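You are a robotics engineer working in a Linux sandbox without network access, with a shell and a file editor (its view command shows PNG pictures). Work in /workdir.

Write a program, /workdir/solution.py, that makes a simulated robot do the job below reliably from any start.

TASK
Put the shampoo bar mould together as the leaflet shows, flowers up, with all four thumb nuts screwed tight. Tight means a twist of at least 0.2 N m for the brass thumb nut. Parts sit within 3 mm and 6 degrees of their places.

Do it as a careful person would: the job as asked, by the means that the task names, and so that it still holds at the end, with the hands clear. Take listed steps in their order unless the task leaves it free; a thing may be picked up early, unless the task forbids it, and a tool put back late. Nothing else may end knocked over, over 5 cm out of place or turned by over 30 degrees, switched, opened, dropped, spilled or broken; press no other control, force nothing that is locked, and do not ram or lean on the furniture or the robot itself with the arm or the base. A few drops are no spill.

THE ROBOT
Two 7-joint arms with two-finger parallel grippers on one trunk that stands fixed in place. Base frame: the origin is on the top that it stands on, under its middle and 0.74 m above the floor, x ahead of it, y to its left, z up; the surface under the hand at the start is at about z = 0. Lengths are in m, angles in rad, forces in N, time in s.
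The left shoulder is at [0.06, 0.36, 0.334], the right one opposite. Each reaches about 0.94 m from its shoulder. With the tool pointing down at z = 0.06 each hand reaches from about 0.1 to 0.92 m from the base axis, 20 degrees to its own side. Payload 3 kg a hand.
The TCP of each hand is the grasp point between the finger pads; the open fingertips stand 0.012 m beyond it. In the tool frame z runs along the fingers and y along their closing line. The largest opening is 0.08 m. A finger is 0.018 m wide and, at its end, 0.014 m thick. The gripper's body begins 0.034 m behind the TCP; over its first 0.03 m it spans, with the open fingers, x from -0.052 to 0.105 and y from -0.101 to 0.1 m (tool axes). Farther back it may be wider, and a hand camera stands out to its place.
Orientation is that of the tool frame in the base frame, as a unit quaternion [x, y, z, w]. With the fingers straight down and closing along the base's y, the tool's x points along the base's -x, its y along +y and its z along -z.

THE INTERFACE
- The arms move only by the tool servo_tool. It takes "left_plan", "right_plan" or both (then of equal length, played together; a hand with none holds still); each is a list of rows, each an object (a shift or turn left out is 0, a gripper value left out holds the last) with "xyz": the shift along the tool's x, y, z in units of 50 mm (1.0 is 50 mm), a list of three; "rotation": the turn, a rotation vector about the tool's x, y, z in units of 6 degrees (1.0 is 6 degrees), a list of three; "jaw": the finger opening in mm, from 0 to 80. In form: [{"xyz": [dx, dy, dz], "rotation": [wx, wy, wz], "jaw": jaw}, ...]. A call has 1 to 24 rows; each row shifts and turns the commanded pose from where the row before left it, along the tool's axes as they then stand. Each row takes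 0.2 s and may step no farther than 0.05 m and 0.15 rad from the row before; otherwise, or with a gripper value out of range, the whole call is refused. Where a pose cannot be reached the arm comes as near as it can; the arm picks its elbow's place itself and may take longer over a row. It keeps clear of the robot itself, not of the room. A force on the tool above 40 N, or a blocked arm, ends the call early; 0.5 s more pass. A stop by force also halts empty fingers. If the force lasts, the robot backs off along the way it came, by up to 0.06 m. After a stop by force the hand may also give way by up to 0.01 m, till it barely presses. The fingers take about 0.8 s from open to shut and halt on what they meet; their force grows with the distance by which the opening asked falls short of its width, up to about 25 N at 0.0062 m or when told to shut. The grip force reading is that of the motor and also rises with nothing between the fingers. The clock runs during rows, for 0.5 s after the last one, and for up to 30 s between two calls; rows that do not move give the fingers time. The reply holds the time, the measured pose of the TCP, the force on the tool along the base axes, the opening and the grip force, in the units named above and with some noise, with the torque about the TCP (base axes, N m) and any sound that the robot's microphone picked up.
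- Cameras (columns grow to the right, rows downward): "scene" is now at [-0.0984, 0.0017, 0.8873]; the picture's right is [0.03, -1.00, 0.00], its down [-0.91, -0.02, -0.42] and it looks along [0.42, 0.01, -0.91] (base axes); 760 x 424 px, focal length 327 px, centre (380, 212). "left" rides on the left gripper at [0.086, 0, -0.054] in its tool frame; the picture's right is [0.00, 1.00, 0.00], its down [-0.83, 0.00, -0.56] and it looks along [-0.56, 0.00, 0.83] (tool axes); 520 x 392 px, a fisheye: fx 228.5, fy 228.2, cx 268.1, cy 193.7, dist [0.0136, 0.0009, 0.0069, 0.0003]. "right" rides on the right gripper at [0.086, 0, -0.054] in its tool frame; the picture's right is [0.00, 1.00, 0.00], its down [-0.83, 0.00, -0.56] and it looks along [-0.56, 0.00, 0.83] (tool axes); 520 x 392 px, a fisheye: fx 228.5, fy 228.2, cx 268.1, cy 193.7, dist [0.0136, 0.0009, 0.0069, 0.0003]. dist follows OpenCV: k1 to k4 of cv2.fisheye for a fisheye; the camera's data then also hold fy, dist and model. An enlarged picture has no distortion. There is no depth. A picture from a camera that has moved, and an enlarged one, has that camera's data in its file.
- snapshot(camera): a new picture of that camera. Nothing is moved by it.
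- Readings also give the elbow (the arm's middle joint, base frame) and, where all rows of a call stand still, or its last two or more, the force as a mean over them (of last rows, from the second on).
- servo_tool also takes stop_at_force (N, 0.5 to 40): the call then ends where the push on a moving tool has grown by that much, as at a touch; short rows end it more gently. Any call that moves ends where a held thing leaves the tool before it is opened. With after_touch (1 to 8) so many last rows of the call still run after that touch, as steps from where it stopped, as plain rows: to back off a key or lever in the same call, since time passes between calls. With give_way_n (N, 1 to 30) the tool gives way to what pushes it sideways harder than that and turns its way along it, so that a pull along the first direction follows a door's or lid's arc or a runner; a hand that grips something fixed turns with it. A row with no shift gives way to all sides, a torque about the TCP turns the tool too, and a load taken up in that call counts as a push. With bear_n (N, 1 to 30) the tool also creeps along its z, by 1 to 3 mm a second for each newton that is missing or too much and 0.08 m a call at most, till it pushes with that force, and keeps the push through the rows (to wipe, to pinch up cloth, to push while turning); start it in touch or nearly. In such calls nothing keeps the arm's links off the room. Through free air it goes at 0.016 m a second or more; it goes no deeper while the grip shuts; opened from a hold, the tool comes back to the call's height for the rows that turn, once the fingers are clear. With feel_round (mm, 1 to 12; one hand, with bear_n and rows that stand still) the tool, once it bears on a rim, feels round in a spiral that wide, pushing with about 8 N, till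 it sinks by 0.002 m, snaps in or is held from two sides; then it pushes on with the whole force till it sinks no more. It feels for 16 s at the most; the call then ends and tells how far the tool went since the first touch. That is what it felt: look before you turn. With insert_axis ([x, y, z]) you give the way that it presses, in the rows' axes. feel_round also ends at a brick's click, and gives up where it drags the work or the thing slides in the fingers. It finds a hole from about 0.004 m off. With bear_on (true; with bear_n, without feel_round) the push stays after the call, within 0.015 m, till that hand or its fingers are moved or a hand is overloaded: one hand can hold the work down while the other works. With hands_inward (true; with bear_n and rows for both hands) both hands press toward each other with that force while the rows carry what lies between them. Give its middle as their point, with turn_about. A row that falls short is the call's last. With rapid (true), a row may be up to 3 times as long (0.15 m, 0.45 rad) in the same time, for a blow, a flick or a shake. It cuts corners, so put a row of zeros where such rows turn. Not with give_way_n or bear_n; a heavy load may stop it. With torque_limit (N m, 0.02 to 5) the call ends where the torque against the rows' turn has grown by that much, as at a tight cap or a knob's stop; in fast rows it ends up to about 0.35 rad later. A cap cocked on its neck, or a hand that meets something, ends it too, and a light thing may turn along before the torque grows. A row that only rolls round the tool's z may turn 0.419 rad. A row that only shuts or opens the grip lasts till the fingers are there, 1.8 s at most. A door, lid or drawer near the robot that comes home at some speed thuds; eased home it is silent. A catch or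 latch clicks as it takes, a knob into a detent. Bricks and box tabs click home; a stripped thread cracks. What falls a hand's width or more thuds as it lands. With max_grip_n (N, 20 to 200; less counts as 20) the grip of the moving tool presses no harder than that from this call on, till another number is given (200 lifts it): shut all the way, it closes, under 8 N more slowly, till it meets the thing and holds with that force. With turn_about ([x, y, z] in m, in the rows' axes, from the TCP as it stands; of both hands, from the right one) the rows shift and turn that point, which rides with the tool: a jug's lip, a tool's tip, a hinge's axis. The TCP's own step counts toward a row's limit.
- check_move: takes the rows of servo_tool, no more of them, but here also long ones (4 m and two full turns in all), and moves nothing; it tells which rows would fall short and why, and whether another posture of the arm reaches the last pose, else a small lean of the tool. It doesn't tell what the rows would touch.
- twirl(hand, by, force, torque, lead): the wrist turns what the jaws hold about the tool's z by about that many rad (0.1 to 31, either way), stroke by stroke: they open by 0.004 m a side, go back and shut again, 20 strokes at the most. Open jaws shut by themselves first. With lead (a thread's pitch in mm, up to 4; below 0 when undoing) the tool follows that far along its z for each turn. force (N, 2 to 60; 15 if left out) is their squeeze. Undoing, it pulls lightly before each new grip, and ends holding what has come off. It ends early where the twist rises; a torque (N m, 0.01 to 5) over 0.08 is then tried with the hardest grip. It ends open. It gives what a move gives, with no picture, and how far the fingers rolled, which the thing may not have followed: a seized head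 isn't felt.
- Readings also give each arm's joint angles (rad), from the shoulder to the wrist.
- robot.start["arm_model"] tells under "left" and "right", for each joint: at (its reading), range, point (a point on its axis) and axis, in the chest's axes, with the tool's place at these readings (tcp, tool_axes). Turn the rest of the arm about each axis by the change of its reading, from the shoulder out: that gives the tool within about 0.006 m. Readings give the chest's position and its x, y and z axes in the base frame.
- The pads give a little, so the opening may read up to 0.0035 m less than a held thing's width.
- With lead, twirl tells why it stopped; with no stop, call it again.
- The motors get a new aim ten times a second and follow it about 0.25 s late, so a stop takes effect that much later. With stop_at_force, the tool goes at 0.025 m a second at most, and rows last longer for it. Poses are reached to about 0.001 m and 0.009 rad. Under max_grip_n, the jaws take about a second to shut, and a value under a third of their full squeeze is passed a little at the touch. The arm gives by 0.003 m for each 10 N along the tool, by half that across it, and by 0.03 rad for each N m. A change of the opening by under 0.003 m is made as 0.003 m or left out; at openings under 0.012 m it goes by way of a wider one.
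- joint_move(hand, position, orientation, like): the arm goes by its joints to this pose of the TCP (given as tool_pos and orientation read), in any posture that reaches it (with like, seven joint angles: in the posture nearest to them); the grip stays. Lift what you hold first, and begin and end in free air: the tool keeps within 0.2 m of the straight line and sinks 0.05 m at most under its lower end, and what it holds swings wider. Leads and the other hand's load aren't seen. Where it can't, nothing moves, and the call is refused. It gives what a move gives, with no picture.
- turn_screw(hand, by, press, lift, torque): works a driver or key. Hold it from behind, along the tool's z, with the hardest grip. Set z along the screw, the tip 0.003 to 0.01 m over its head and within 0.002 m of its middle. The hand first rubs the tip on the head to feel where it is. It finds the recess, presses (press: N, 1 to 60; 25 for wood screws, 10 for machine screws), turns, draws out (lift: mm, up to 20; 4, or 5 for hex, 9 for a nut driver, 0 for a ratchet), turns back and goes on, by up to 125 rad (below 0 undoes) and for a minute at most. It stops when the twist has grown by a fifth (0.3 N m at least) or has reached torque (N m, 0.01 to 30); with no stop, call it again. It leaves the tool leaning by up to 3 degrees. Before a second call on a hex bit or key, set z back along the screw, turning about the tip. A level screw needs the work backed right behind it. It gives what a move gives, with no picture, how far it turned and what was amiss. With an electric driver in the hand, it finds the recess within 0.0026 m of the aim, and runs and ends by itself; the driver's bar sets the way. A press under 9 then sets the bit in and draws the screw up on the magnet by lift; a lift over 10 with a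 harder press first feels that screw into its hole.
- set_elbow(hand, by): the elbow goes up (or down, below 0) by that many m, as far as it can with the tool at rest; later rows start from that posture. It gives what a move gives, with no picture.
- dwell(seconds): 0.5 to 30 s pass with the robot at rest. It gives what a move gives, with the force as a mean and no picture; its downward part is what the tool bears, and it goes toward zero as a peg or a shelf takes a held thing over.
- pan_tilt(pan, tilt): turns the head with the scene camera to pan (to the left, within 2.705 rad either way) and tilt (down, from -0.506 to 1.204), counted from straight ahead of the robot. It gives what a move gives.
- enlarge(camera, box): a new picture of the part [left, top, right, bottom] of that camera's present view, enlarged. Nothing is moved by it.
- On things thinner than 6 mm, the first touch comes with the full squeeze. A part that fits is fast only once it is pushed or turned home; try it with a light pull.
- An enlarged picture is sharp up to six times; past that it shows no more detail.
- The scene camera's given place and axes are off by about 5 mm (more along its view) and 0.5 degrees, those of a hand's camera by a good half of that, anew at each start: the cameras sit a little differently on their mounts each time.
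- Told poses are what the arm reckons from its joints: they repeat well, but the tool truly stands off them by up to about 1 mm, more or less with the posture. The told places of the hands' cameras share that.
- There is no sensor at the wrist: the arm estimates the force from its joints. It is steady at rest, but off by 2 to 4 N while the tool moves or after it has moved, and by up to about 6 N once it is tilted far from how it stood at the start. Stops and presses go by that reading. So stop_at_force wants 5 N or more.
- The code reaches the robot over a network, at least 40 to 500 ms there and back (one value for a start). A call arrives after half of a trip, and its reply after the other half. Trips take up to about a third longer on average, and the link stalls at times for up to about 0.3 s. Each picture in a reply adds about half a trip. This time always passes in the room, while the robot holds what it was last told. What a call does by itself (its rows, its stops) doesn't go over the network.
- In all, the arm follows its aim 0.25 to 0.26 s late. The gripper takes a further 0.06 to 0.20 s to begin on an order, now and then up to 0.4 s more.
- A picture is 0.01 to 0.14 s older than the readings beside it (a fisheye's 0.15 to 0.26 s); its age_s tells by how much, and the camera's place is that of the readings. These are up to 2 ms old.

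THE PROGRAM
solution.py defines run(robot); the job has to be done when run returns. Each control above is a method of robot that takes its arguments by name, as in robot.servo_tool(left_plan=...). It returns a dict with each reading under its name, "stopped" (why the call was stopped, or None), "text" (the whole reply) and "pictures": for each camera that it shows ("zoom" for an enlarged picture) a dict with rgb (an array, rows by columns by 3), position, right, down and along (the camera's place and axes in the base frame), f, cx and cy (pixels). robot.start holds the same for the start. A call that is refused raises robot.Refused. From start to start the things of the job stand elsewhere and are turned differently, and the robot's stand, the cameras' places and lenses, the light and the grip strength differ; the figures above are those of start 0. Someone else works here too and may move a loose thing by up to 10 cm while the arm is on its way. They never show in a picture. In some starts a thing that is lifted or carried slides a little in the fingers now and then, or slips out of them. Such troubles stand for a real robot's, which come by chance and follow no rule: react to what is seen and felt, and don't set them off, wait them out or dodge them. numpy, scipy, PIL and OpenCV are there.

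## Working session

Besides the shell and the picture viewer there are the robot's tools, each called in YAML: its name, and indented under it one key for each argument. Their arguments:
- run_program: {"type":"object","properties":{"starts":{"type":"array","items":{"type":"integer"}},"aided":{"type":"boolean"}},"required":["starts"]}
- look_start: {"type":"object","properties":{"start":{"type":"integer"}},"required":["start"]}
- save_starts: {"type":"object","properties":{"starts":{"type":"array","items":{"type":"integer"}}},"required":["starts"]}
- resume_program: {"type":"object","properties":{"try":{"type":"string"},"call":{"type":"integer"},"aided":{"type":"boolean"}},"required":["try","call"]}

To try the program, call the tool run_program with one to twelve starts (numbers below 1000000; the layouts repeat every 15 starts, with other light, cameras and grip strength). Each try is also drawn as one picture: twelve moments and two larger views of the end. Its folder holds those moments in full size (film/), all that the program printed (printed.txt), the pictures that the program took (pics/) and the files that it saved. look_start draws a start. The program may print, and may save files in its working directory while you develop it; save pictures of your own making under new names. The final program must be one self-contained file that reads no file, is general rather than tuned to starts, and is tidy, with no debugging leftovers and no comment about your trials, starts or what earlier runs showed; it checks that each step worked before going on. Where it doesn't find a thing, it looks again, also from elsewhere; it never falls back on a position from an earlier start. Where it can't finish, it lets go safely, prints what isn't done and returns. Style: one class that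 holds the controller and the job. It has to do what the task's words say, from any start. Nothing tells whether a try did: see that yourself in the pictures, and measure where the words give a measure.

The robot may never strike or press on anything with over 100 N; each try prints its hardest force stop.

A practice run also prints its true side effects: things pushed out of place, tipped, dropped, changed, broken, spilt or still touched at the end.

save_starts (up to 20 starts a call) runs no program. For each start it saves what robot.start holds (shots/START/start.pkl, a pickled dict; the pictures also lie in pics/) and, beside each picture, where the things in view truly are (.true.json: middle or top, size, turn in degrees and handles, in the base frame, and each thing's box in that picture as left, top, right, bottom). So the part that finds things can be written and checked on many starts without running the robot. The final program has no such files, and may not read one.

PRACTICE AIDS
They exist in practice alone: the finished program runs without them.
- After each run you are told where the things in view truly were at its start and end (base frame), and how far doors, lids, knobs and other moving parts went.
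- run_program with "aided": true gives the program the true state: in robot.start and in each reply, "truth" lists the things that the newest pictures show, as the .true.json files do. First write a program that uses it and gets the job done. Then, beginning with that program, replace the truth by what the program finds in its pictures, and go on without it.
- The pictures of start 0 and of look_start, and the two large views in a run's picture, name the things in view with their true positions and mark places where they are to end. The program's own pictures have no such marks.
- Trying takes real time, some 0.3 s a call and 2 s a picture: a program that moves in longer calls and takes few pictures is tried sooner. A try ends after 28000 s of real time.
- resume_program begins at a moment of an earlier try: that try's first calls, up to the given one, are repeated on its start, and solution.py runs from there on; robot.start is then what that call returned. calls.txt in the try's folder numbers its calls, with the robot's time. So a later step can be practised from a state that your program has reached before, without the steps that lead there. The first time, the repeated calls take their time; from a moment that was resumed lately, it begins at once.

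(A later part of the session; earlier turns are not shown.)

```bash
cd /workdir; sed -n 480,964p src/m_job.py
```

```text
            if pick and not self.was_refused(hand, pick.tool):
                yield Record(hand=hand, part=part, grip=grip, pick=pick,
                             cost=grip.cost + pick.cost + 1.5 * (hand != self.working))

    def plan(self, picks, goals, obstacles, drop=0.0):
        """The best of the picks for taking their part to one of the goal poses, or None."""
        best = None
        for start in picks:
            if best and start.grip.cost >= min(best.cost, best.grip.cost + 4):
                break
            for goal in goals:
                put = (not best or start.cost < best.cost) and self.set_down(
                    start.hand, start.part.kind, goal, start.grip.pose, obstacles[start.hand], drop)
                if (put and not self.was_refused(start.hand, put.tool)
                        and (not best or start.cost + put.cost < best.cost)):
                    best = changed(start, put=put, goal=goal, cost=start.cost + put.cost)
        return best

    def plan_meeting(self, giver, kind, hold):
        """How the other hand can take a fallen part by its top from the hand that holds it, or None."""
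        arm, upright, meetings = self.arms[giver], SHAPES[kind].upright, []
        own, far = (hand_boxes(SHAPES[name].size[1]) for name in (kind, proper(kind)))
        ways = [grip for grip in grips(proper(kind))
                if abs(grip.offset) < abs(hold[0, 3]) + 5 * MM and grip.plain
                and gap(placed(own, hold), placed(far, upright @ grip.pose), 4 * MM) > 2.5 * MM]
        for turn in (0, 45, -45, 90, -90) if ways else ():
            give = frame(MEETING, roll=-arm.side * tilt_of(upright) / 2) @ frame(yaw=turn * DEG) @ DOWNWARD
            part, offered = give @ inverse(hold) @ upright, posture(arm, give, True)
            for grip in ways if offered is not None and arm.side * part[1, 2] < -0.65 else ():
                waiting, taking = (posture(self.arms[other(giver)], part @ grip.pose @ back, True)
                                   for back in (BACKED_OFF, np.eye(4)))
                if waiting is not None and taking is not None:
                    meetings.append(Record(offered=offered, waiting=waiting, grip=grip.pose,
                                           cost=grip.cost + abs(offered[6]) + abs(waiting[6])))
        return min(meetings, key=lambda meeting: meeting.cost, default=None)

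    def plan_fitting(self, part, seat, obstacles):
        """A move straight to the seat, or for a fallen part to the other hand.

        There is none for a tipped part or one that is better gripped anew.
        """
        if part is self.held and part.troubles > 1:
            return None
        if part is not self.held and tilt_of(part.pose) > TIPPED:
            return None
        nut = seat.kind == "thumb nut"
        goals = [self.base @ seat.pose @ frame(yaw=turn * DEG)
                 for turn in range(0, 360, 90 if nut else 180)]
        ways = [grip for grip in grips(part.kind)
                if abs(grip.offset) < 45 * MM and (grip.plain or not (nut or fallen(part.kind)))]
        if fallen(part.kind):
            picks = sorted(self.picks(part, ways, obstacles), key=lambda pick: pick.cost)
            return next((changed(pick, cost=np.inf) for pick in picks
                         if self.plan_meeting(pick.hand, part.kind, pick.grip.pose)), None)
        return self.plan(self.picks(part, ways, obstacles), goals, obstacles, seat.drop)

    def free_spots(self, kind, obstacles):
        """Poses on the mat where a part has room, the roomiest first."""
        mat, form = self.room.mat, SHAPES[kind]
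        spots = []
        for x, y, turn in itertools.product(np.arange(-0.13, 0.14, 0.04), np.arange(-0.36, 0.37, 0.04),
                                            (0,) if "nut" in kind else (0, 45, 90, 135)):
            pose = frame([x, y, MAT * MM], turn * DEG)
            if np.all(np.abs(corners(placed(form.boxes, pose))[..., :2]) < mat.half - 5 * MM):
                room = gap(placed(form.boxes, mat.pose @ pose), obstacles, 0.06)
                if room > 0.02:
                    spots.append((0.05 * abs(y) - room, mat.pose @ pose))
        return [pose for _, pose in sorted(spots, key=lambda spot: spot[0])]

    def plan_staging(self, part, seat, obstacles):
        """A move that sets the part down on a free spot, from where it can be fitted.

        A flat part that lies tipped may be set down tipped, as it settles by itself.
        """
        picks = sorted(itertools.islice(self.picks(part, grips(part.kind), obstacles), 48),
                       key=lambda pick: pick.cost)
        picks = picks[:8] + picks[8::4]
        form, nut, leans = SHAPES[part.kind], "nut" in part.kind, [np.eye(4)]
        lying, drop = (part.lay, 8 * MM) if part is self.held else (part.pose, 0)
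        if form.size[2] < form.size[1] and tilt_of(lying) > TIPPED:
            leans.append(grounded(form, inverse(on_mat(lying)) @ lying))
        stands = [frame(yaw=turn * DEG) @ lean for lean in leans for turn in range(0, 360, 45 if nut else 180)]
        for spot in self.free_spots(part.kind, obstacles["left"])[:40] if picks else ():
            plan = self.plan(picks, [spot @ stand for stand in stands], obstacles, drop)
            if plan and (seat is None
                         or self.plan_fitting(Record(kind=part.kind, pose=on_mat(plan.goal)), seat, obstacles)):
                return plan
        return None

    def choose(self, seat):
        """The next move toward filling a seat, and whether it ends in that seat.

        Parts that lie on the mould or on other parts go first, from the top.
        """
        parts = sorted((part for part in self.loose if proper(part.kind) == seat.kind),
                       key=lambda part: -part.pose[2, 3])
        groups = [[part] for part in parts if raised(part.pose)] + [[part for part in parts if not raised(part.pose)]]
        for group in [[self.held]] if self.held else groups:
            scenes = [(part, {hand: self.obstacles(hand, part) for hand in HANDS}) for part in group]
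            plans = list(filter(None, (self.plan_fitting(part, seat, around) for part, around in scenes)))
            if plans:
                return min(plans, key=lambda plan: plan.cost), True
            for part, around in scenes:
                plan = self.plan_staging(part, seat, around)
                if plan:
                    return plan, False
        self.refused, self.mistaken = [], []
        raise RuntimeError(f"no {seat.kind} is found that can be taken")

    def plan_turning(self, seat):
        """The hand that can sweep farthest round a nut, its first pose and how many steps it has."""
        centre, sweeps = self.nut_centre(seat), []
        for hand, arm in self.arms.items():
            obstacles, offset = self.obstacles(hand), centre - arm.points[1]
            middle = np.arctan2(offset[1], offset[0]) + arm.side * (arm.low[6] + arm.high[6]) / 2
            yaws = middle - ROLL_STEP * np.arange(-5, 6)
            ways = [None if self.was_refused(hand, tool) else self.approach(hand, tool, UP, seat.kind, obstacles)
                    for tool in (frame(centre, yaw) @ DOWNWARD for yaw in yaws)]
            for _, run in itertools.groupby(zip(yaws, ways), key=lambda pair: pair[1] is None):
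                run = [(yaw, way.cost) for yaw, way in run if way]
                if len(run) > 2:
                    cost = max(cost for _, cost in run) - 3 * len(run) + 1.5 * (hand != self.working)
                    sweeps.append(Record(hand=hand, yaw=run[0][0], steps=len(run) - 1, cost=cost))
        if not sweeps:
            self.refused = []
            raise RuntimeError("no hand has room to turn a thumb nut")
        return min(sweeps, key=lambda sweep: sweep.cost)

    # ------------------------------------------------------------ handling

    def holding(self, part):
        width = SHAPES[part.kind].size[1]
        return max(width - 4.5 * MM, 0.5 * MM) < self.opening(part.hand) < width + 2 * MM

    def check_grip(self):
        if not self.holding(self.held):
            raise RuntimeError(f"the {self.held.kind} isn't in the fingers")

    def close_in(self, plan):
        """Bring the open fingers near the part, looking until it stays where it is seen."""
        hand, part, pick = plan.hand, plan.part, plan.pick
        self.travel(hand, pick.hover)
        self.reach(hand, pick.hover, jaw=pick.opening + 8 * MM, rest=1)
        for look in range(4):
            view = self.look(hand)
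            if not self.measure_loose(view, part, 2 if look else 5, steady=look > 0):
                self.loose = [lying for lying in self.loose if lying is not part]
                self.mistaken.append((part.kind, part.pose))
                raise RuntimeError(f"the {part.kind} isn't where it was")
            if self.lies_otherwise(view, part):
                return None
            for lying in () if look else self.loose:
                if lying is not part and gap(boxes_of(lying), boxes_of(part), 0.05) < 0.05:
                    self.measure_loose(view, lying, 3)
            pick = self.pick_up(hand, part, plan.grip, self.obstacles(hand, part))
            if not pick:
                return None
            near = shifted(pick.tool, NEAR * pick.way)
            if apart(near, self.arms[hand].aim, 0.05) < 2 * MM:
                return pick
            self.reach(hand, near, step=0.015, jaw=pick.opening, rest=1)
        raise RuntimeError(f"the {part.kind} doesn't stay in its place")

    def take(self, plan):
        """Grip the part and lift it. Tells whether the plan still held at a close look."""
        hand, part, pick = plan.hand, plan.part, self.close_in(plan)
        if not pick:
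            return False
        self.reach(hand, pick.tool, step=0.005, stop_at_force=8)
        self.loose = [lying for lying in self.loose if lying is not part]
        self.held = in_hand(part.kind, hand, plan.grip.pose, part.pose)
        self.servo(hand, [jaw_row(0)])
        self.check_grip()
        self.reach(hand, shifted(pick.tool, 0.015 * pick.way), step=0.005, stop_at_force=15)
        self.reach(hand, pick.hover)
        self.check_grip()
        return True

    def release(self, hand, opening):
        self.servo(hand, [jaw_row(opening)])
        self.held = None
        self.reach(hand, shifted(self.arms[hand].aim, HOVER * UP), step=0.025, rest=1)

    def stage(self, plan):
        """Set the held part down on the free spot that the plan names."""
        hand, kind = plan.hand, self.held.kind
        self.travel(hand, plan.put.hover)
        self.reach(hand, shifted(plan.put.tool, 0.04 * UP), rest=1)
        self.check_grip()
        self.measure_held(self.look(hand))
        tool = plan.goal @ inverse(self.held.pose)
        self.reach(hand, shifted(tool, 0.012 * UP), step=0.02)
        self.slide(hand, shifted(tool, -0.5 * MM * UP), step=0.004, stop_at_force=6)
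        self.loose.append(Record(kind=kind, pose=on_mat(plan.goal)))
        self.release(hand, plan.put.opening)

    def back_away(self, hand, opening):
        """Open the fingers, draw them straight back from the other hand and park the arm."""
        self.servo(hand, [jaw_row(opening)])
        self.slide(hand, self.arms[hand].aim @ BACKED_OFF, step=0.025)
        self.set_joints(hand, REST)

    def hand_over(self, plan):
        """Set a fallen part upright by passing it to the other hand."""
        giver, taker, kind = plan.hand, other(plan.hand), self.held.kind
        meeting = self.plan_meeting(giver, kind, plan.grip.pose)
        taken = in_hand(proper(kind), taker, meeting.grip, np.eye(4))
        self.rise(giver)
        self.swing(giver, meeting.offered)
        self.check_grip()
        if not self.measure_held(self.look(giver)):
            raise RuntimeError(f"the {kind} isn't seen in the hand")
        take = self.tool(giver) @ self.held.pose @ SHAPES[kind].upright @ meeting.grip
        try:
            self.set_joints(taker, meeting.waiting)
            self.reach(taker, take @ frame([0, 0, -0.045]), jaw=SHAPES[taken.kind].size[1] + 2 * PLAY, rest=2)
            self.reach(taker, take, step=0.004, stop_at_force=8)
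            self.servo(taker, [jaw_row(0)])
            if not self.holding(taken):
                raise RuntimeError(f"the other hand doesn't get hold of the {kind}")
            self.held, self.working = taken, taker
        finally:
            empty = other(self.held.hand)
            self.back_away(empty, self.opening(empty) + 2 * PLAY)
        self.check_grip()

    def measure_fitting(self, hand, doubt):
        self.check_grip()
        view = self.look(hand)
        self.measure_base(hand, view, doubt)
        if not self.measure_held(view):
            raise RuntimeError(f"the {self.held.kind} isn't seen in the hand")

    def line_up(self, hand, seat, goal):
        """Hold the part just over its guides, looking again until it needs no correction."""
        for look in range(4):
            put = self.set_down(hand, seat.kind, self.base @ goal, inverse(self.held.pose),
                                self.obstacles(hand), seat.drop)
            if not put:
                raise RuntimeError(f"the {seat.kind} can't be fitted as it is held")
            put.ready = shifted(put.tool, (seat.entry - put.height + 7 * MM) * UP)
            if look == 3 or look and apart(put.ready, self.arms[hand].aim, 0.1) < 2.5 * MM:
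                return put
            self.reach(hand, put.ready, rest=1)
            if apart(self.tool(hand), put.ready, 0) > 1.8 * MM:
                self.arms[hand].aim = self.tool(hand)
            self.measure_fitting(hand, 1)

    def left_to_go(self, hand, seat):
        """How much deeper the held part has to go before it may be let go."""
        self.measure_fitting(hand, 1)
        return self.proud(seat, self.tool(hand) @ self.held.pose) - seat.drop - 1.5 * MM

    def push_in(self, hand, seat, tool):
        """Lower the hand to a pose, once more and harder if the part stops just short of it."""
        for force in (8, 13):
            self.slide(hand, tool, step=0.002, stop_at_force=force)
            left = self.left_to_go(hand, seat)
            if not 0 < left < 2 * MM:
                break
        return left <= 0

    def steer_in(self, hand, seat):
        """Slide a nut from its rod's tip toward the middle under a light push, until it sinks."""
        for _ in range(3):
            miss = (self.base @ seat.pose - self.tool(hand) @ self.held.pose)[:3, 3] * [1, 1, 0]
            shift = (miss + 0.7 * MM * unit(miss)) @ self.tool(hand)[:3, :3]
            self.servo(hand, still_rows(2) + [{"xyz": (shift / 4 / 0.05).tolist()}] * 4 + still_rows(2),
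                       bear_n=8)
            self.arms[hand].aim = self.tool(hand)
            if self.left_to_go(hand, seat) <= 0:
                return True
        return False

    def lower(self, plan, seat):
        """Lower the held part until its guides have it, a hair aside each time that it is blocked."""
        hand, goal = plan.hand, inverse(self.base) @ plan.goal
        self.travel(hand, shifted(plan.put.tool, seat.entry * UP))
        self.measure_fitting(hand, 4)
        for dither in DITHERS:
            put = self.line_up(hand, seat, goal)
            start, end = (nudged(shifted(pose, -depth * UP), dither, plan.goal[:3, :3], pose[:3, 3])
                          for pose, depth in ((put.ready, 3 * MM), (put.tool, (put.height == 0) * MM)))
            self.reach(hand, start)
            if self.push_in(hand, seat, end) or seat.kind == "thumb nut" and self.steer_in(hand, seat):
                return put
            self.slide(hand, shifted(self.arms[hand].aim, (put.ready - self.tool(hand))[2, 3] * UP),
                       step=0.01)
        self.refused.append((hand, put.tool))
        self.held.troubles += 1
        raise RuntimeError(f"the {seat.kind} doesn't go in")

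    def press_home(self, hand, seat, put, force):
        """Press on a part with the shut fingers. Gives how high over its seat they felt it."""
        clear = self.arms[hand].aim
        self.servo(hand, [jaw_row(0)])
        self.slide(hand, shifted(put.tool, -put.height * UP), step=0.005, stop_at_force=force)
        tips = corners(placed(fingers(0), inverse(self.base @ seat.pose) @ self.tool(hand)))
        self.reach(hand, clear, jaw=put.opening, rest=2)
        return tips[..., 2].min() - SHAPES[seat.kind].size[2]

    def insert(self, plan, seat):
        """Fit the held part and let go; if it sticks on its way down, press it home."""
        hand, put = plan.hand, self.lower(plan, seat)
        self.release(hand, put.opening)
        pose = self.measure_seated(hand, seat, 1)
        height = self.proud(seat, pose)
        for force in (10, 20):
            if height > seat.proud:
                felt = self.press_home(hand, seat, put, force)
                pose = self.measure_seated(hand, seat, 1)
                height = np.clip(felt, self.proud(seat, pose) - 4 * MM, self.proud(seat, pose))
        if height > seat.proud + MM:
            self.loose.append(Record(kind=seat.kind, pose=pose))
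            raise RuntimeError(f"the {seat.kind} doesn't sit in its place")
        self.fitted += 1

    # ------------------------------------------------------------ turning the nuts

    def nut_centre(self, seat):
        """Where the hand holds a nut on its rod: with the fingertips just clear of the bar."""
        return apply(self.base @ seat.pose, (FINGERTIP + 3 * MM) * UP)

    def straddle(self, seat):
        """Bring the open fingers round a nut on its rod. Gives the sweep that they can make."""
        sweep = self.plan_turning(seat)
        hover = frame(self.nut_centre(seat) + 0.035 * UP, sweep.yaw) @ DOWNWARD
        self.travel(sweep.hand, hover)
        self.reach(sweep.hand, hover, jaw=NUT_OPENING, rest=1)
        self.centre_on(sweep, seat, 3)
        return sweep

    def centre_on(self, sweep, seat, doubt):
        """Look at a nut on its rod and centre the hand on it. Gives its height over its seat."""
        height = self.proud(seat, self.measure_seated(sweep.hand, seat, doubt))
        self.reach(sweep.hand, frame(self.nut_centre(seat), sweep.yaw) @ DOWNWARD, step=0.005,
                   stop_at_force=10)
        return height

    def stroke(self, hand, turning, returning):
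        """Play the rows that turn a nut, open the fingers and play the rows that lead back."""
        if not self.servo(hand, turning + [jaw_row(NUT_OPENING)] + returning):
            self.servo(hand, [jaw_row(NUT_OPENING)])
            self.arms[hand].aim = self.tool(hand)
            raise RuntimeError("the hand was held up at a thumb nut")

    def run_down(self, sweep, seat):
        """Spin a nut down its rod to just over the bar, pressing a little to make the thread bite."""
        for _ in range(80 // sweep.steps):
            steps = int((self.centre_on(sweep, seat, 1) - SLACK) / THREAD_PITCH * 2 * np.pi / ROLL_STEP)
            if steps < 6:
                return
            for done in range(0, min(steps, 4 * sweep.steps), sweep.steps):
                count = min(sweep.steps, steps - done)
                self.stroke(sweep.hand, [jaw_row(0), {"xyz": [0, 0, 0.025]}] + roll_rows(count, ROLL_STEP),
                            [{"xyz": [0, 0, -0.025]}] + roll_rows(count, -ROLL_STEP))
        raise RuntimeError("a thumb nut doesn't run down its rod")

    def twist(self, sweep):
        """Give a nut one slow stroke, and count it if the nut stalls at once with the twist asked for.

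        The twist is felt only roughly, so the stroke then goes on, till the fingers slip on the nut.
        """
        hand, start, step = sweep.hand, self.arms[sweep.hand].aim, ROLL_STEP / 2
        self.servo(hand, [jaw_row(0)])
        met = not self.servo(hand, roll_rows(2 * sweep.steps - 2, step), torque_limit=TIGHT)
        freely = wrap(heading(start) - heading(self.tool(hand)) - 2) + 2
        more = int(np.clip(round(2 * sweep.steps - freely / step), 1, 8))
        rolled = freely + more * step
        self.stalls = self.stalls + min(sweep.steps, 4) / 4 * (freely < 60 * DEG) if met else 0
        self.twisted += rolled
        count = int(rolled / ROLL_STEP) + 1
        self.stroke(hand, roll_rows(more, step), roll_rows(count, -rolled / count))
        self.arms[hand].aim = self.tool(hand)

    def tighten(self, sweep, seat):
        """Turn a nut on by two turns at least, until it lies on the bar and has stalled several times."""
        for _ in range(120 // sweep.steps + 2):
            self.twist(sweep)
            if self.centre_on(sweep, seat, 1) < 2 * SLACK and self.stalls >= 3 and self.twisted > 4 * np.pi:
                self.stalls = self.twisted = 0
                return
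        raise RuntimeError("a thumb nut doesn't get tight")

    def screw(self, seat, tight):
        sweep = self.straddle(seat)
        self.run_down(sweep, seat)
        if tight:
            self.tighten(sweep, seat)
        self.reach(sweep.hand, shifted(self.arms[sweep.hand].aim, HOVER * UP), step=0.025)

    # ------------------------------------------------------------ the job

    def set_up(self):
        """Find the room and the base, bring the three cameras to agree and find the parts."""
        self.call("pan_tilt", pan=0.0, tilt=1.15)
        self.head_error, self.base, self.loose = np.eye(4), None, []
        sight = self.head_sight()
        self.room = find_room(sight)
        self.find_base(sight)
        seen = fit(sight.views, self.mould(), self.base, spread(3, 6, 0.5, 0.5)).pose
        for hand in HANDS:
            self.calibrate(hand)
        self.head_error = seen @ inverse(self.base)
        sight = self.head_sight()
        self.room = find_room(sight)
        self.survey(sight)
        self.holders = joined(holder_boxes(part) for part in self.loose if "divider" in part.kind)

    def fill(self, seat):
        """Fit a part to the seat, moving it first if it can't be fitted from where or how it lies."""
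        for _ in range(9):
            plan, fits = self.choose(seat)
            if not self.held and not self.take(plan):
                continue
            if not fits:
                self.stage(plan)
            elif fallen(self.held.kind):
                self.hand_over(plan)
            else:
                self.insert(plan, seat)
                return
        raise RuntimeError(f"there is no room to grip the {seat.kind}")

    def recover(self):
        """Withdraw the hand and find out how things stand."""
        if self.held and self.holding(self.held):
            self.held.troubles += 1
        elif self.held or self.working and self.reading[self.working + "_grip_force"] > 5:
            self.held = None
            self.servo(self.working, [jaw_row(self.opening(self.working) + 6 * MM)])
        if self.room and self.holders.size:
            self.survey(self.head_sight(), ON_THEIR_SIDES)

    def persist(self, step):
        """Try a step until it works. Gives what went wrong last if it never does."""
        trouble = None
        for _ in range(ATTEMPTS):
            try:
                if trouble:
                    self.recover()
                step()
                return None
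            except RuntimeError as error:
                trouble = error
        return trouble

    def clear_away(self):
        """Set down what is still held and take both hands away."""
        if self.held:
            around = {hand: self.obstacles(hand) for hand in HANDS}
            plan = self.plan_staging(self.held, None, around)
            if plan:
                self.stage(plan)
        for hand in sorted(HANDS, key=lambda hand: hand != self.working):
            self.park(hand)

    def steps(self):
        """The leaflet's steps. A bar would tip if one nut pressed it before the other is down."""
        def fitting(seat):
            return f"fit a {seat.kind}", functools.partial(self.fill, seat)

        def screwing(seat, tight):
            return f"{'tighten' if tight else 'run down'} a thumb nut", functools.partial(self.screw, seat, tight)

        steps = [("find the parts", self.set_up)] + [fitting(seat) for seat in SEATS[:-4]]
        for first, second in (SEATS[-4:-2], SEATS[-2:]):
            steps += [fitting(first), screwing(first, False), fitting(second), screwing(second, True),
                      screwing(first, True)]
        return steps

    def work(self):
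        steps = self.steps()
        for index, (_, step) in enumerate(steps):
            trouble = self.persist(step)
            if trouble:
                print(f"Stopped, as {trouble}. Not done:", "; ".join(name for name, _ in steps[index:]))
                break
        trouble = self.persist(self.clear_away)
        if trouble:
            print(f"The hands aren't clear, as {trouble}.")


def run(robot):
    MouldAssembler(robot).work()
```

```bash
cd /workdir; cat src/a_geometry.py src/c_edges.py
```

```text
"""Put the shampoo bar mould together as its leaflet shows.

Parts are found by their colour and outline, measured by fitting their known shapes to the
edges in the pictures, carried to their seats on the base and checked there.
"""
import functools
import itertools
from types import SimpleNamespace as Record

import cv2
import numpy as np
from scipy.optimize import linprog
from scipy.spatial.transform import Rotation

MM = 0.001
DEG = np.pi / 180
UP = np.array([0.0, 0.0, 1.0])


# ---------------------------------------------------------------- poses and boxes

def changed(record, **fields):
    return Record(**{**vars(record), **fields})


def frame(xyz=(0, 0, 0), yaw=0.0, pitch=0.0, roll=0.0):
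    """A pose as a 4 x 4 matrix."""
    pose = np.eye(4)
    pose[:3, :3] = Rotation.from_euler("ZYX", [yaw, pitch, roll]).as_matrix()
    pose[:3, 3] = xyz
    return pose


def inverse(pose):
    return np.linalg.inv(pose)


def apply(pose, points):
    return np.asarray(points, float) @ pose[:3, :3].T + pose[:3, 3]


def shifted(pose, by):
    moved = pose.copy()
    moved[:3, 3] += by
    return moved


def nudged(pose, twist, axes, about):
    """The pose shifted by twist[:3] and turned by twist[3:] about a point, in the given axes."""
    turn = Rotation.from_rotvec(axes @ twist[3:]).as_matrix()
    moved = np.eye(4)
    moved[:3, :3] = turn @ pose[:3, :3]
    moved[:3, 3] = about + turn @ (pose[:3, 3] - about) + axes @ twist[:3]
    return moved


def turn_between(first, second):
    """The rotation vector from one pose to another, in the axes that both are given in."""
    return Rotation.from_matrix(second[:3, :3] @ first[:3, :3].T).as_rotvec()


def apart(first, second, lever):
    """How far two poses differ at a point that lies the lever's length from their origin."""
    return np.linalg.norm(np.r_[(first - second)[:3, 3], lever * turn_between(first, second)])


def unit(vectors):
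    return vectors / (np.linalg.norm(vectors, axis=-1, keepdims=True) + 1e-12)


def wrap(angle, period=2 * np.pi):
    return (angle + period / 2) % period - period / 2


def heading(pose):
    return np.arctan2(pose[1, 0], pose[0, 0])


def blocks(limits):
    """Boxes from rows of (x0, x1, y0, y1, z0, z1) in mm. A box is centre, half size and axes."""
    limits = np.sort(np.array(limits, float).reshape(-1, 3, 2), axis=2) * MM
    axes = np.tile(np.eye(3).ravel(), (len(limits), 1))
    return np.hstack([limits.mean(2), (limits[..., 1] - limits[..., 0]) / 2, axes])


def placed(boxes, pose, grow=0.0):
    axes = pose[:3, :3] @ boxes[:, 6:].reshape(-1, 3, 3)
    return np.hstack([apply(pose, boxes[:, :3]), boxes[:, 3:6] + grow, axes.reshape(-1, 9)])


def joined(groups):
    return np.vstack([np.zeros((0, 15))] + list(groups))


def corners(boxes):
    signs = np.array(list(itertools.product((-1, 1), repeat=3)))
    offsets = np.einsum("bij,bkj->bki", boxes[:, 6:].reshape(-1, 3, 3), signs * boxes[:, None, 3:6])
    return boxes[:, None, :3] + offsets


def gap(first, second, far=0.03):
    """The least distance between two sets of boxes, below 0 where they overlap, at most far."""
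    extent = [np.einsum("bij,bj->bi", np.abs(b[:, 6:].reshape(-1, 3, 3)), b[:, 3:6])
              for b in (first, second)]
    apart = np.abs(first[:, None, :3] - second[None, :, :3]) - extent[0][:, None] - extent[1][None]
    rows, columns = np.nonzero(apart.max(2) < far)
    if not len(rows):
        return far
    first, second = first[rows], second[columns]
    a, b = (boxes[:, 6:].reshape(-1, 3, 3).transpose(0, 2, 1) for boxes in (first, second))
    across = np.cross(a[:, :, None], b[:, None]).reshape(-1, 9, 3)
    across = np.where(np.linalg.norm(across, axis=2, keepdims=True) > 1e-4, unit(across), a[:, :1])
    axes = np.concatenate([a, b, across], axis=1)
    distance = np.abs(np.einsum("pki,pi->pk", axes, first[:, :3] - second[:, :3]))
    for sides, boxes in ((a, first), (b, second)):
        distance -= np.einsum("pkj,pj->pk", np.abs(axes @ sides.transpose(0, 2, 1)), boxes[:, 3:6])
    return min(far, distance.max(1).min())


def first_hits(starts, rays, boxes):
    """How many of its lengths each ray goes before it meets a box; infinite if it meets none."""
    first = np.full(np.broadcast(starts, rays).shape[0], np.inf)
    for box in boxes:
        axes = box[6:].reshape(3, 3)
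        start, step = (starts - box[:3]) @ axes, rays @ axes + 1e-12
        near, far = (-box[3:6] - start) / step, (box[3:6] - start) / step
        enter, leave = np.minimum(near, far).max(1), np.maximum(near, far).min(1)
        first = np.where((enter < leave) & (leave > 0), np.minimum(first, enter), first)
    return first


def hidden(points, eye, boxes):
    """Which points a box hides from the eye."""
    return first_hits(eye, points - eye, boxes) < 1


# ---------------------------------------------------------------- measuring with edges

COLOUR_AXES = np.array([[0.45, 0.9, 0.55], [0.75, -0.9, 0.55], [0.35, 0.0, -1.1]], np.float32)
STEP = 0.5


def make_lens(picture):
    return Record(pose=camera_pose(picture), dist=picture.get("dist"),
                  size=np.array(picture["rgb"].shape[1::-1]),
                  focal=np.array([picture["f"], picture.get("fy", picture["f"])]),
                  centre=np.array([picture["cx"], picture["cy"]]) - 0.5)


def make_view(picture):
    """A picture with its camera, prepared for finding edges."""
    smooth = cv2.GaussianBlur(np.asarray(picture["rgb"], np.float32), (0, 0), 0.8)
    mixed = smooth @ COLOUR_AXES
    lit = cv2.blur(smooth.max(2), (9, 9)) > 8
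    grain = np.median(np.linalg.norm(np.diff(mixed, axis=1), axis=2)[lit[:, 1:]])
    usable = cv2.erode(lit.astype(np.uint8), np.ones((9, 9)), borderValue=0) > 0
    return changed(make_lens(picture), rgb=smooth, mixed=mixed, grain=max(grain, 0.5),
                   usable=usable, screens=joined([]))


def project(view, points):
    """Pixel coordinates of points in the base frame; far outside for those behind the camera."""
    local = (points - view.pose[:3, 3]) @ view.pose[:3, :3]
    if view.dist is None:
        scale = 1 / np.maximum(local[..., 2], 1e-4)
    else:
        radius = np.hypot(local[..., 0], local[..., 1]) + 1e-9
        angle = np.arctan2(radius, local[..., 2])
        scale = angle * np.polyval([*view.dist[::-1], 1], angle ** 2) / radius
    return local[..., :2] * scale[..., None] * view.focal + view.centre


def in_sight(view, pixels):
    column, row = np.moveaxis(np.clip(pixels, 0, view.size - 1).round().astype(int), -1, 0)
    return view.usable[row, column]


def read(image, pixels):
    """The image's values at an array of pixel coordinates with at least one row."""
    pixels = pixels.astype(np.float32)
    return cv2.remap(image, pixels[..., 0], pixels[..., 1], cv2.INTER_LINEAR,
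                     borderMode=cv2.BORDER_REPLICATE)


def visible_edges(view, members, screens):
    """Where the view should show clean edges of the members, a list of (shape, pose)."""
    eye = view.pose[:3, 3]
    found = []
    for index, (form, pose) in enumerate(members):
        vectors = form.edges[:, :18].reshape(-1, 6, 3) @ pose[:3, :3].T
        radius = form.edges[:, 18:]
        points = vectors[:, 0] + pose[:3, 3]
        points += radius * unit(np.cross(vectors[:, 1], eye - points))
        facing = np.einsum("nfi,ni->nf", vectors[:, 2:4], eye - points) > 0
        pixels = project(view, points)
        keep = (facing.any(1) | (radius[:, 0] != 0)) & in_sight(view, pixels)
        points, vectors, facing, pixels = points[keep], vectors[keep], facing[keep], pixels[keep]
        slope = np.stack([project(view, points + 1e-5 * axis) - pixels for axis in np.eye(3)], 2)
        along = np.einsum("nui,ni->nu", slope, vectors[:, 1]) / 1e-5
        normal = unit(along[:, ::-1] * [1, -1])
        pull = np.einsum("nu,nui->ni", normal, slope) / 1e-5
        widths = np.abs(np.einsum("nfi,ni->nf", vectors[:, 4:6], pull))
        blurred = (facing & (widths > 0.5) & (widths < 2.5)).any(1)
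        others = [placed(other.boxes, at, 0.8 * MM)
                  for number, (other, at) in enumerate(members) if number != index]
        cover = joined([placed(form.boxes, pose, -0.25 * MM), screens, view.screens] + others)
        keep = ~blurred & ~hidden(points, eye, cover)
        weight = np.minimum(1, np.linalg.norm(along, axis=1) * SPACING * MM / 3)
        found.append(np.column_stack([points, pixels, normal, pull, weight,
                                      np.full(len(points), index), ~facing.all(1)])[keep])
    found = np.vstack(found)
    return Record(points=found[:, :3], pixels=found[:, 3:5], normal=found[:, 5:7],
                  pull=found[:, 7:10], weight=found[:, 10], member=found[:, 11],
                  outline=found[:, 12] > 0)


def contrast(view, edges, reach):
    """How much of an edge the picture shows at each step across each sample, in units of grain."""
    offsets = np.arange(-reach - STEP, reach + 1.5 * STEP, STEP)
    if not len(edges.pixels):
        return np.zeros((0, len(offsets) - 2))
    track = edges.pixels[:, None] + offsets[:, None] * edges.normal[:, None]
    along = 1.5 * edges.normal[:, None, ::-1] * [1, -1]
    before, middle, after = (read(view.mixed, track + side * along) for side in (-1, 0, 1))
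    mean = (before + middle + after) / 3
    across = np.linalg.norm(mean[:, 2:] - mean[:, :-2], axis=2) / (2 * STEP)
    lengthwise = np.linalg.norm(after - before, axis=2)[:, 1:-1] / 3
    return np.maximum(across - 0.7 * lengthwise, 0) / view.grain * in_sight(view, track[:, 1:-1])


def certainty(strength):
    return strength ** 2 / (strength ** 2 + 3.0 ** 2)


def nearest_edges(view, edges, reach):
    """For each sample, the offset of the likeliest edge in pixels and how sure that edge is."""
    profile = contrast(view, edges, reach)
    offsets = np.arange(-reach, reach + STEP / 2, STEP)[1:-1]
    before, middle, after = profile[:, :-2], profile[:, 1:-1], profile[:, 2:]
    peaks = np.where((middle > before) & (middle >= after), middle, 0)
    best = (np.sqrt(peaks) * np.exp(-(offsets / reach) ** 2)).argmax(1)
    before, middle, after, peak = (values[np.arange(len(best)), best]
                                   for values in (before, middle, after, peaks))
    fine = np.clip((after - before) / (2 * (2 * middle - before - after) + 1e-9), -0.5, 0.5)
    return offsets[best] + STEP * fine, certainty(peak)


def leverage(edges, axes, about):
    """Pixels that each sample moves across its edge for each component of a twist."""
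    return np.hstack([edges.pull @ axes, np.cross(edges.points - about, edges.pull) @ axes])


def best_twist(profile, rates, weight, doubt):
    """The twist within the doubt that lays the samples on the most edges, by random search."""
    generator = np.random.default_rng(0)
    rows, middle = np.arange(len(profile)), profile.shape[1] // 2
    padded = np.pad(certainty(profile), ((0, 0), (1, 1))).astype(np.float32)
    scans = np.vstack([np.diag(doubt) * share for share in np.linspace(-2, 2, 60)])
    seeds, width = np.zeros((1, 6)), 1.0
    for blur in (5.0, 3.0, 2.0, 1.0):
        table = cv2.GaussianBlur(padded, (0, 1), blur)
        tries = seeds[generator.integers(len(seeds), size=1000)]
        tries = np.vstack([seeds, seeds[0] + scans, tries + generator.normal(size=tries.shape) * doubt * width])
        columns = np.clip((tries @ rates.T / STEP).round().astype(int) + middle + 1,
                          0, padded.shape[1] - 1)
        score = table[rows, columns] @ weight * (1 - 0.006 * ((tries / doubt) ** 2).sum(1))
        seeds, width = tries[np.argsort(-score)[:12]], width * 0.35
    return seeds[0]


def spread(across, up, tilt, turn):
    """How far a pose may be off, from mm and degrees."""
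    return np.array([across * MM, across * MM, up * MM, tilt * DEG, tilt * DEG, turn * DEG])


def fit(views, members, pose, doubt, screens=(), axes=np.eye(3), rough=True):
    """Fit the pose of a rigid group of members, each a (shape, pose in the group), to the views.

    The doubt says how far the pose may be off, along and about the axes.
    """
    doubt, screens = np.array(doubt, float), joined(screens)
    middle = apply(members[0][1], members[0][0].middle)
    drift = np.zeros(6)

    def edges_in(view):
        return visible_edges(view, [(form, pose @ at) for form, at in members], screens)

    for scale in (1.0, 0.4) if rough else ():
        seen = [edges_in(view) for view in views]
        rates = np.vstack([leverage(edges, axes, apply(pose, middle)) for edges in seen])
        if len(rates) < 8:
            break
        reach = int(np.clip(2 * scale * np.linalg.norm(rates * doubt, axis=1).max(), 4, 70))
        profile = np.vstack([contrast(view, edges, reach) for view, edges in zip(views, seen)])
        weight = np.concatenate([edges.weight for edges in seen])
        thin = slice(None, None, len(rates) // 500 + 1)
        twist = best_twist(profile[thin], rates[thin], weight[thin], doubt * scale)
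        pose, drift = nudged(pose, twist, axes, apply(pose, middle)), drift + twist
    for reach in (4, 3, 2.5, 2.5):
        seen = [edges_in(view) for view in views]
        rates = np.vstack([leverage(edges, axes, apply(pose, middle)) for edges in seen])
        offset, sure = np.hstack([nearest_edges(view, edges, reach)
                                  for view, edges in zip(views, seen)])
        weight = np.concatenate([edges.weight for edges in seen])
        twist = robust_step(rates, offset, weight * sure, reach / 4, drift, doubt)
        pose, drift = nudged(pose, twist, axes, apply(pose, middle)), drift + twist
    agree = sure * (np.abs(offset - rates @ twist) < 1.2)
    share = weight[:, None] * rates ** 2
    return Record(pose=pose, amount=weight.sum(), support=agree @ weight / (weight.sum() + 1e-9),
                  by_axis=agree @ share / (share.sum(0) + 1e-9))


def first_good(fits, margin):
    """The best borne out of some fits, where each has to beat the one before it by a margin."""
    return fits[np.argmax([found.support - margin * index for index, found in enumerate(fits)])]


def robust_step(rates, offset, weight, tolerance, drift, doubt):
    """The step that best explains the offsets, with outliers damped and the doubt as a prior."""
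    step = np.zeros(len(doubt))
    for _ in range(5):
        trust = weight / (1 + ((offset - rates @ step) / tolerance) ** 2)
        knowledge = rates.T @ (rates * trust[:, None]) + np.diag(doubt ** -2.0)
        step = np.linalg.solve(knowledge, rates.T @ (trust * offset) - drift / doubt ** 2)
    return step


def fit_mount(views, members, pose):
    """The correction of a hand camera's told pose that makes its views of one thing agree."""
    doubt = np.array([4 * MM] * 3 + [0.5 * DEG] * 3
                      + [20 * MM, 20 * MM, 0.05 * MM, 0.05 * DEG, 0.05 * DEG, 5 * DEG])
    fits = [fit([view], members, pose, spread(5, 3, 0.3, 1.5)) for view in views]
    seen = [visible_edges(view, [(form, found.pose @ at) for form, at in members], joined([]))
            for view, found in zip(views, fits)]
    matches = [nearest_edges(view, edges, 2.5) for view, edges in zip(views, seen)]
    weight = np.concatenate([edges.weight * sure for edges, (_, sure) in zip(seen, matches)])
    mount, drift = np.eye(4), np.zeros(12)
    for tolerance in (20, 3, 1, 0.7):
        rates, misses = [], []
        for view, found, edges, (offset, _) in zip(views, fits, seen, matches):
            camera = changed(view, pose=view.pose @ mount)
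            now = Record(pull=edges.pull, points=apply(pose @ inverse(found.pose), edges.points))
            misses.append(offset + ((edges.pixels - project(camera, now.points)) * edges.normal).sum(1))
            rates.append(np.hstack([-leverage(now, camera.pose[:3, :3], camera.pose[:3, 3]),
                                    leverage(now, np.eye(3), pose[:3, 3])]))
        rates, misses = np.vstack(rates), np.concatenate(misses)
        step = robust_step(rates, misses, weight, tolerance, drift, doubt)
        mount = mount @ nudged(np.eye(4), step[:6], np.eye(3), np.zeros(3))
        pose, drift = nudged(pose, step[6:], np.eye(3), pose[:3, 3]), drift + step
    agree = np.abs(misses - rates @ step) < 1.2
    return Record(mount=mount, pose=pose, agreement=agree @ weight / (weight.sum() + 1e-9),
                  support=min(found.support for found in fits))
```

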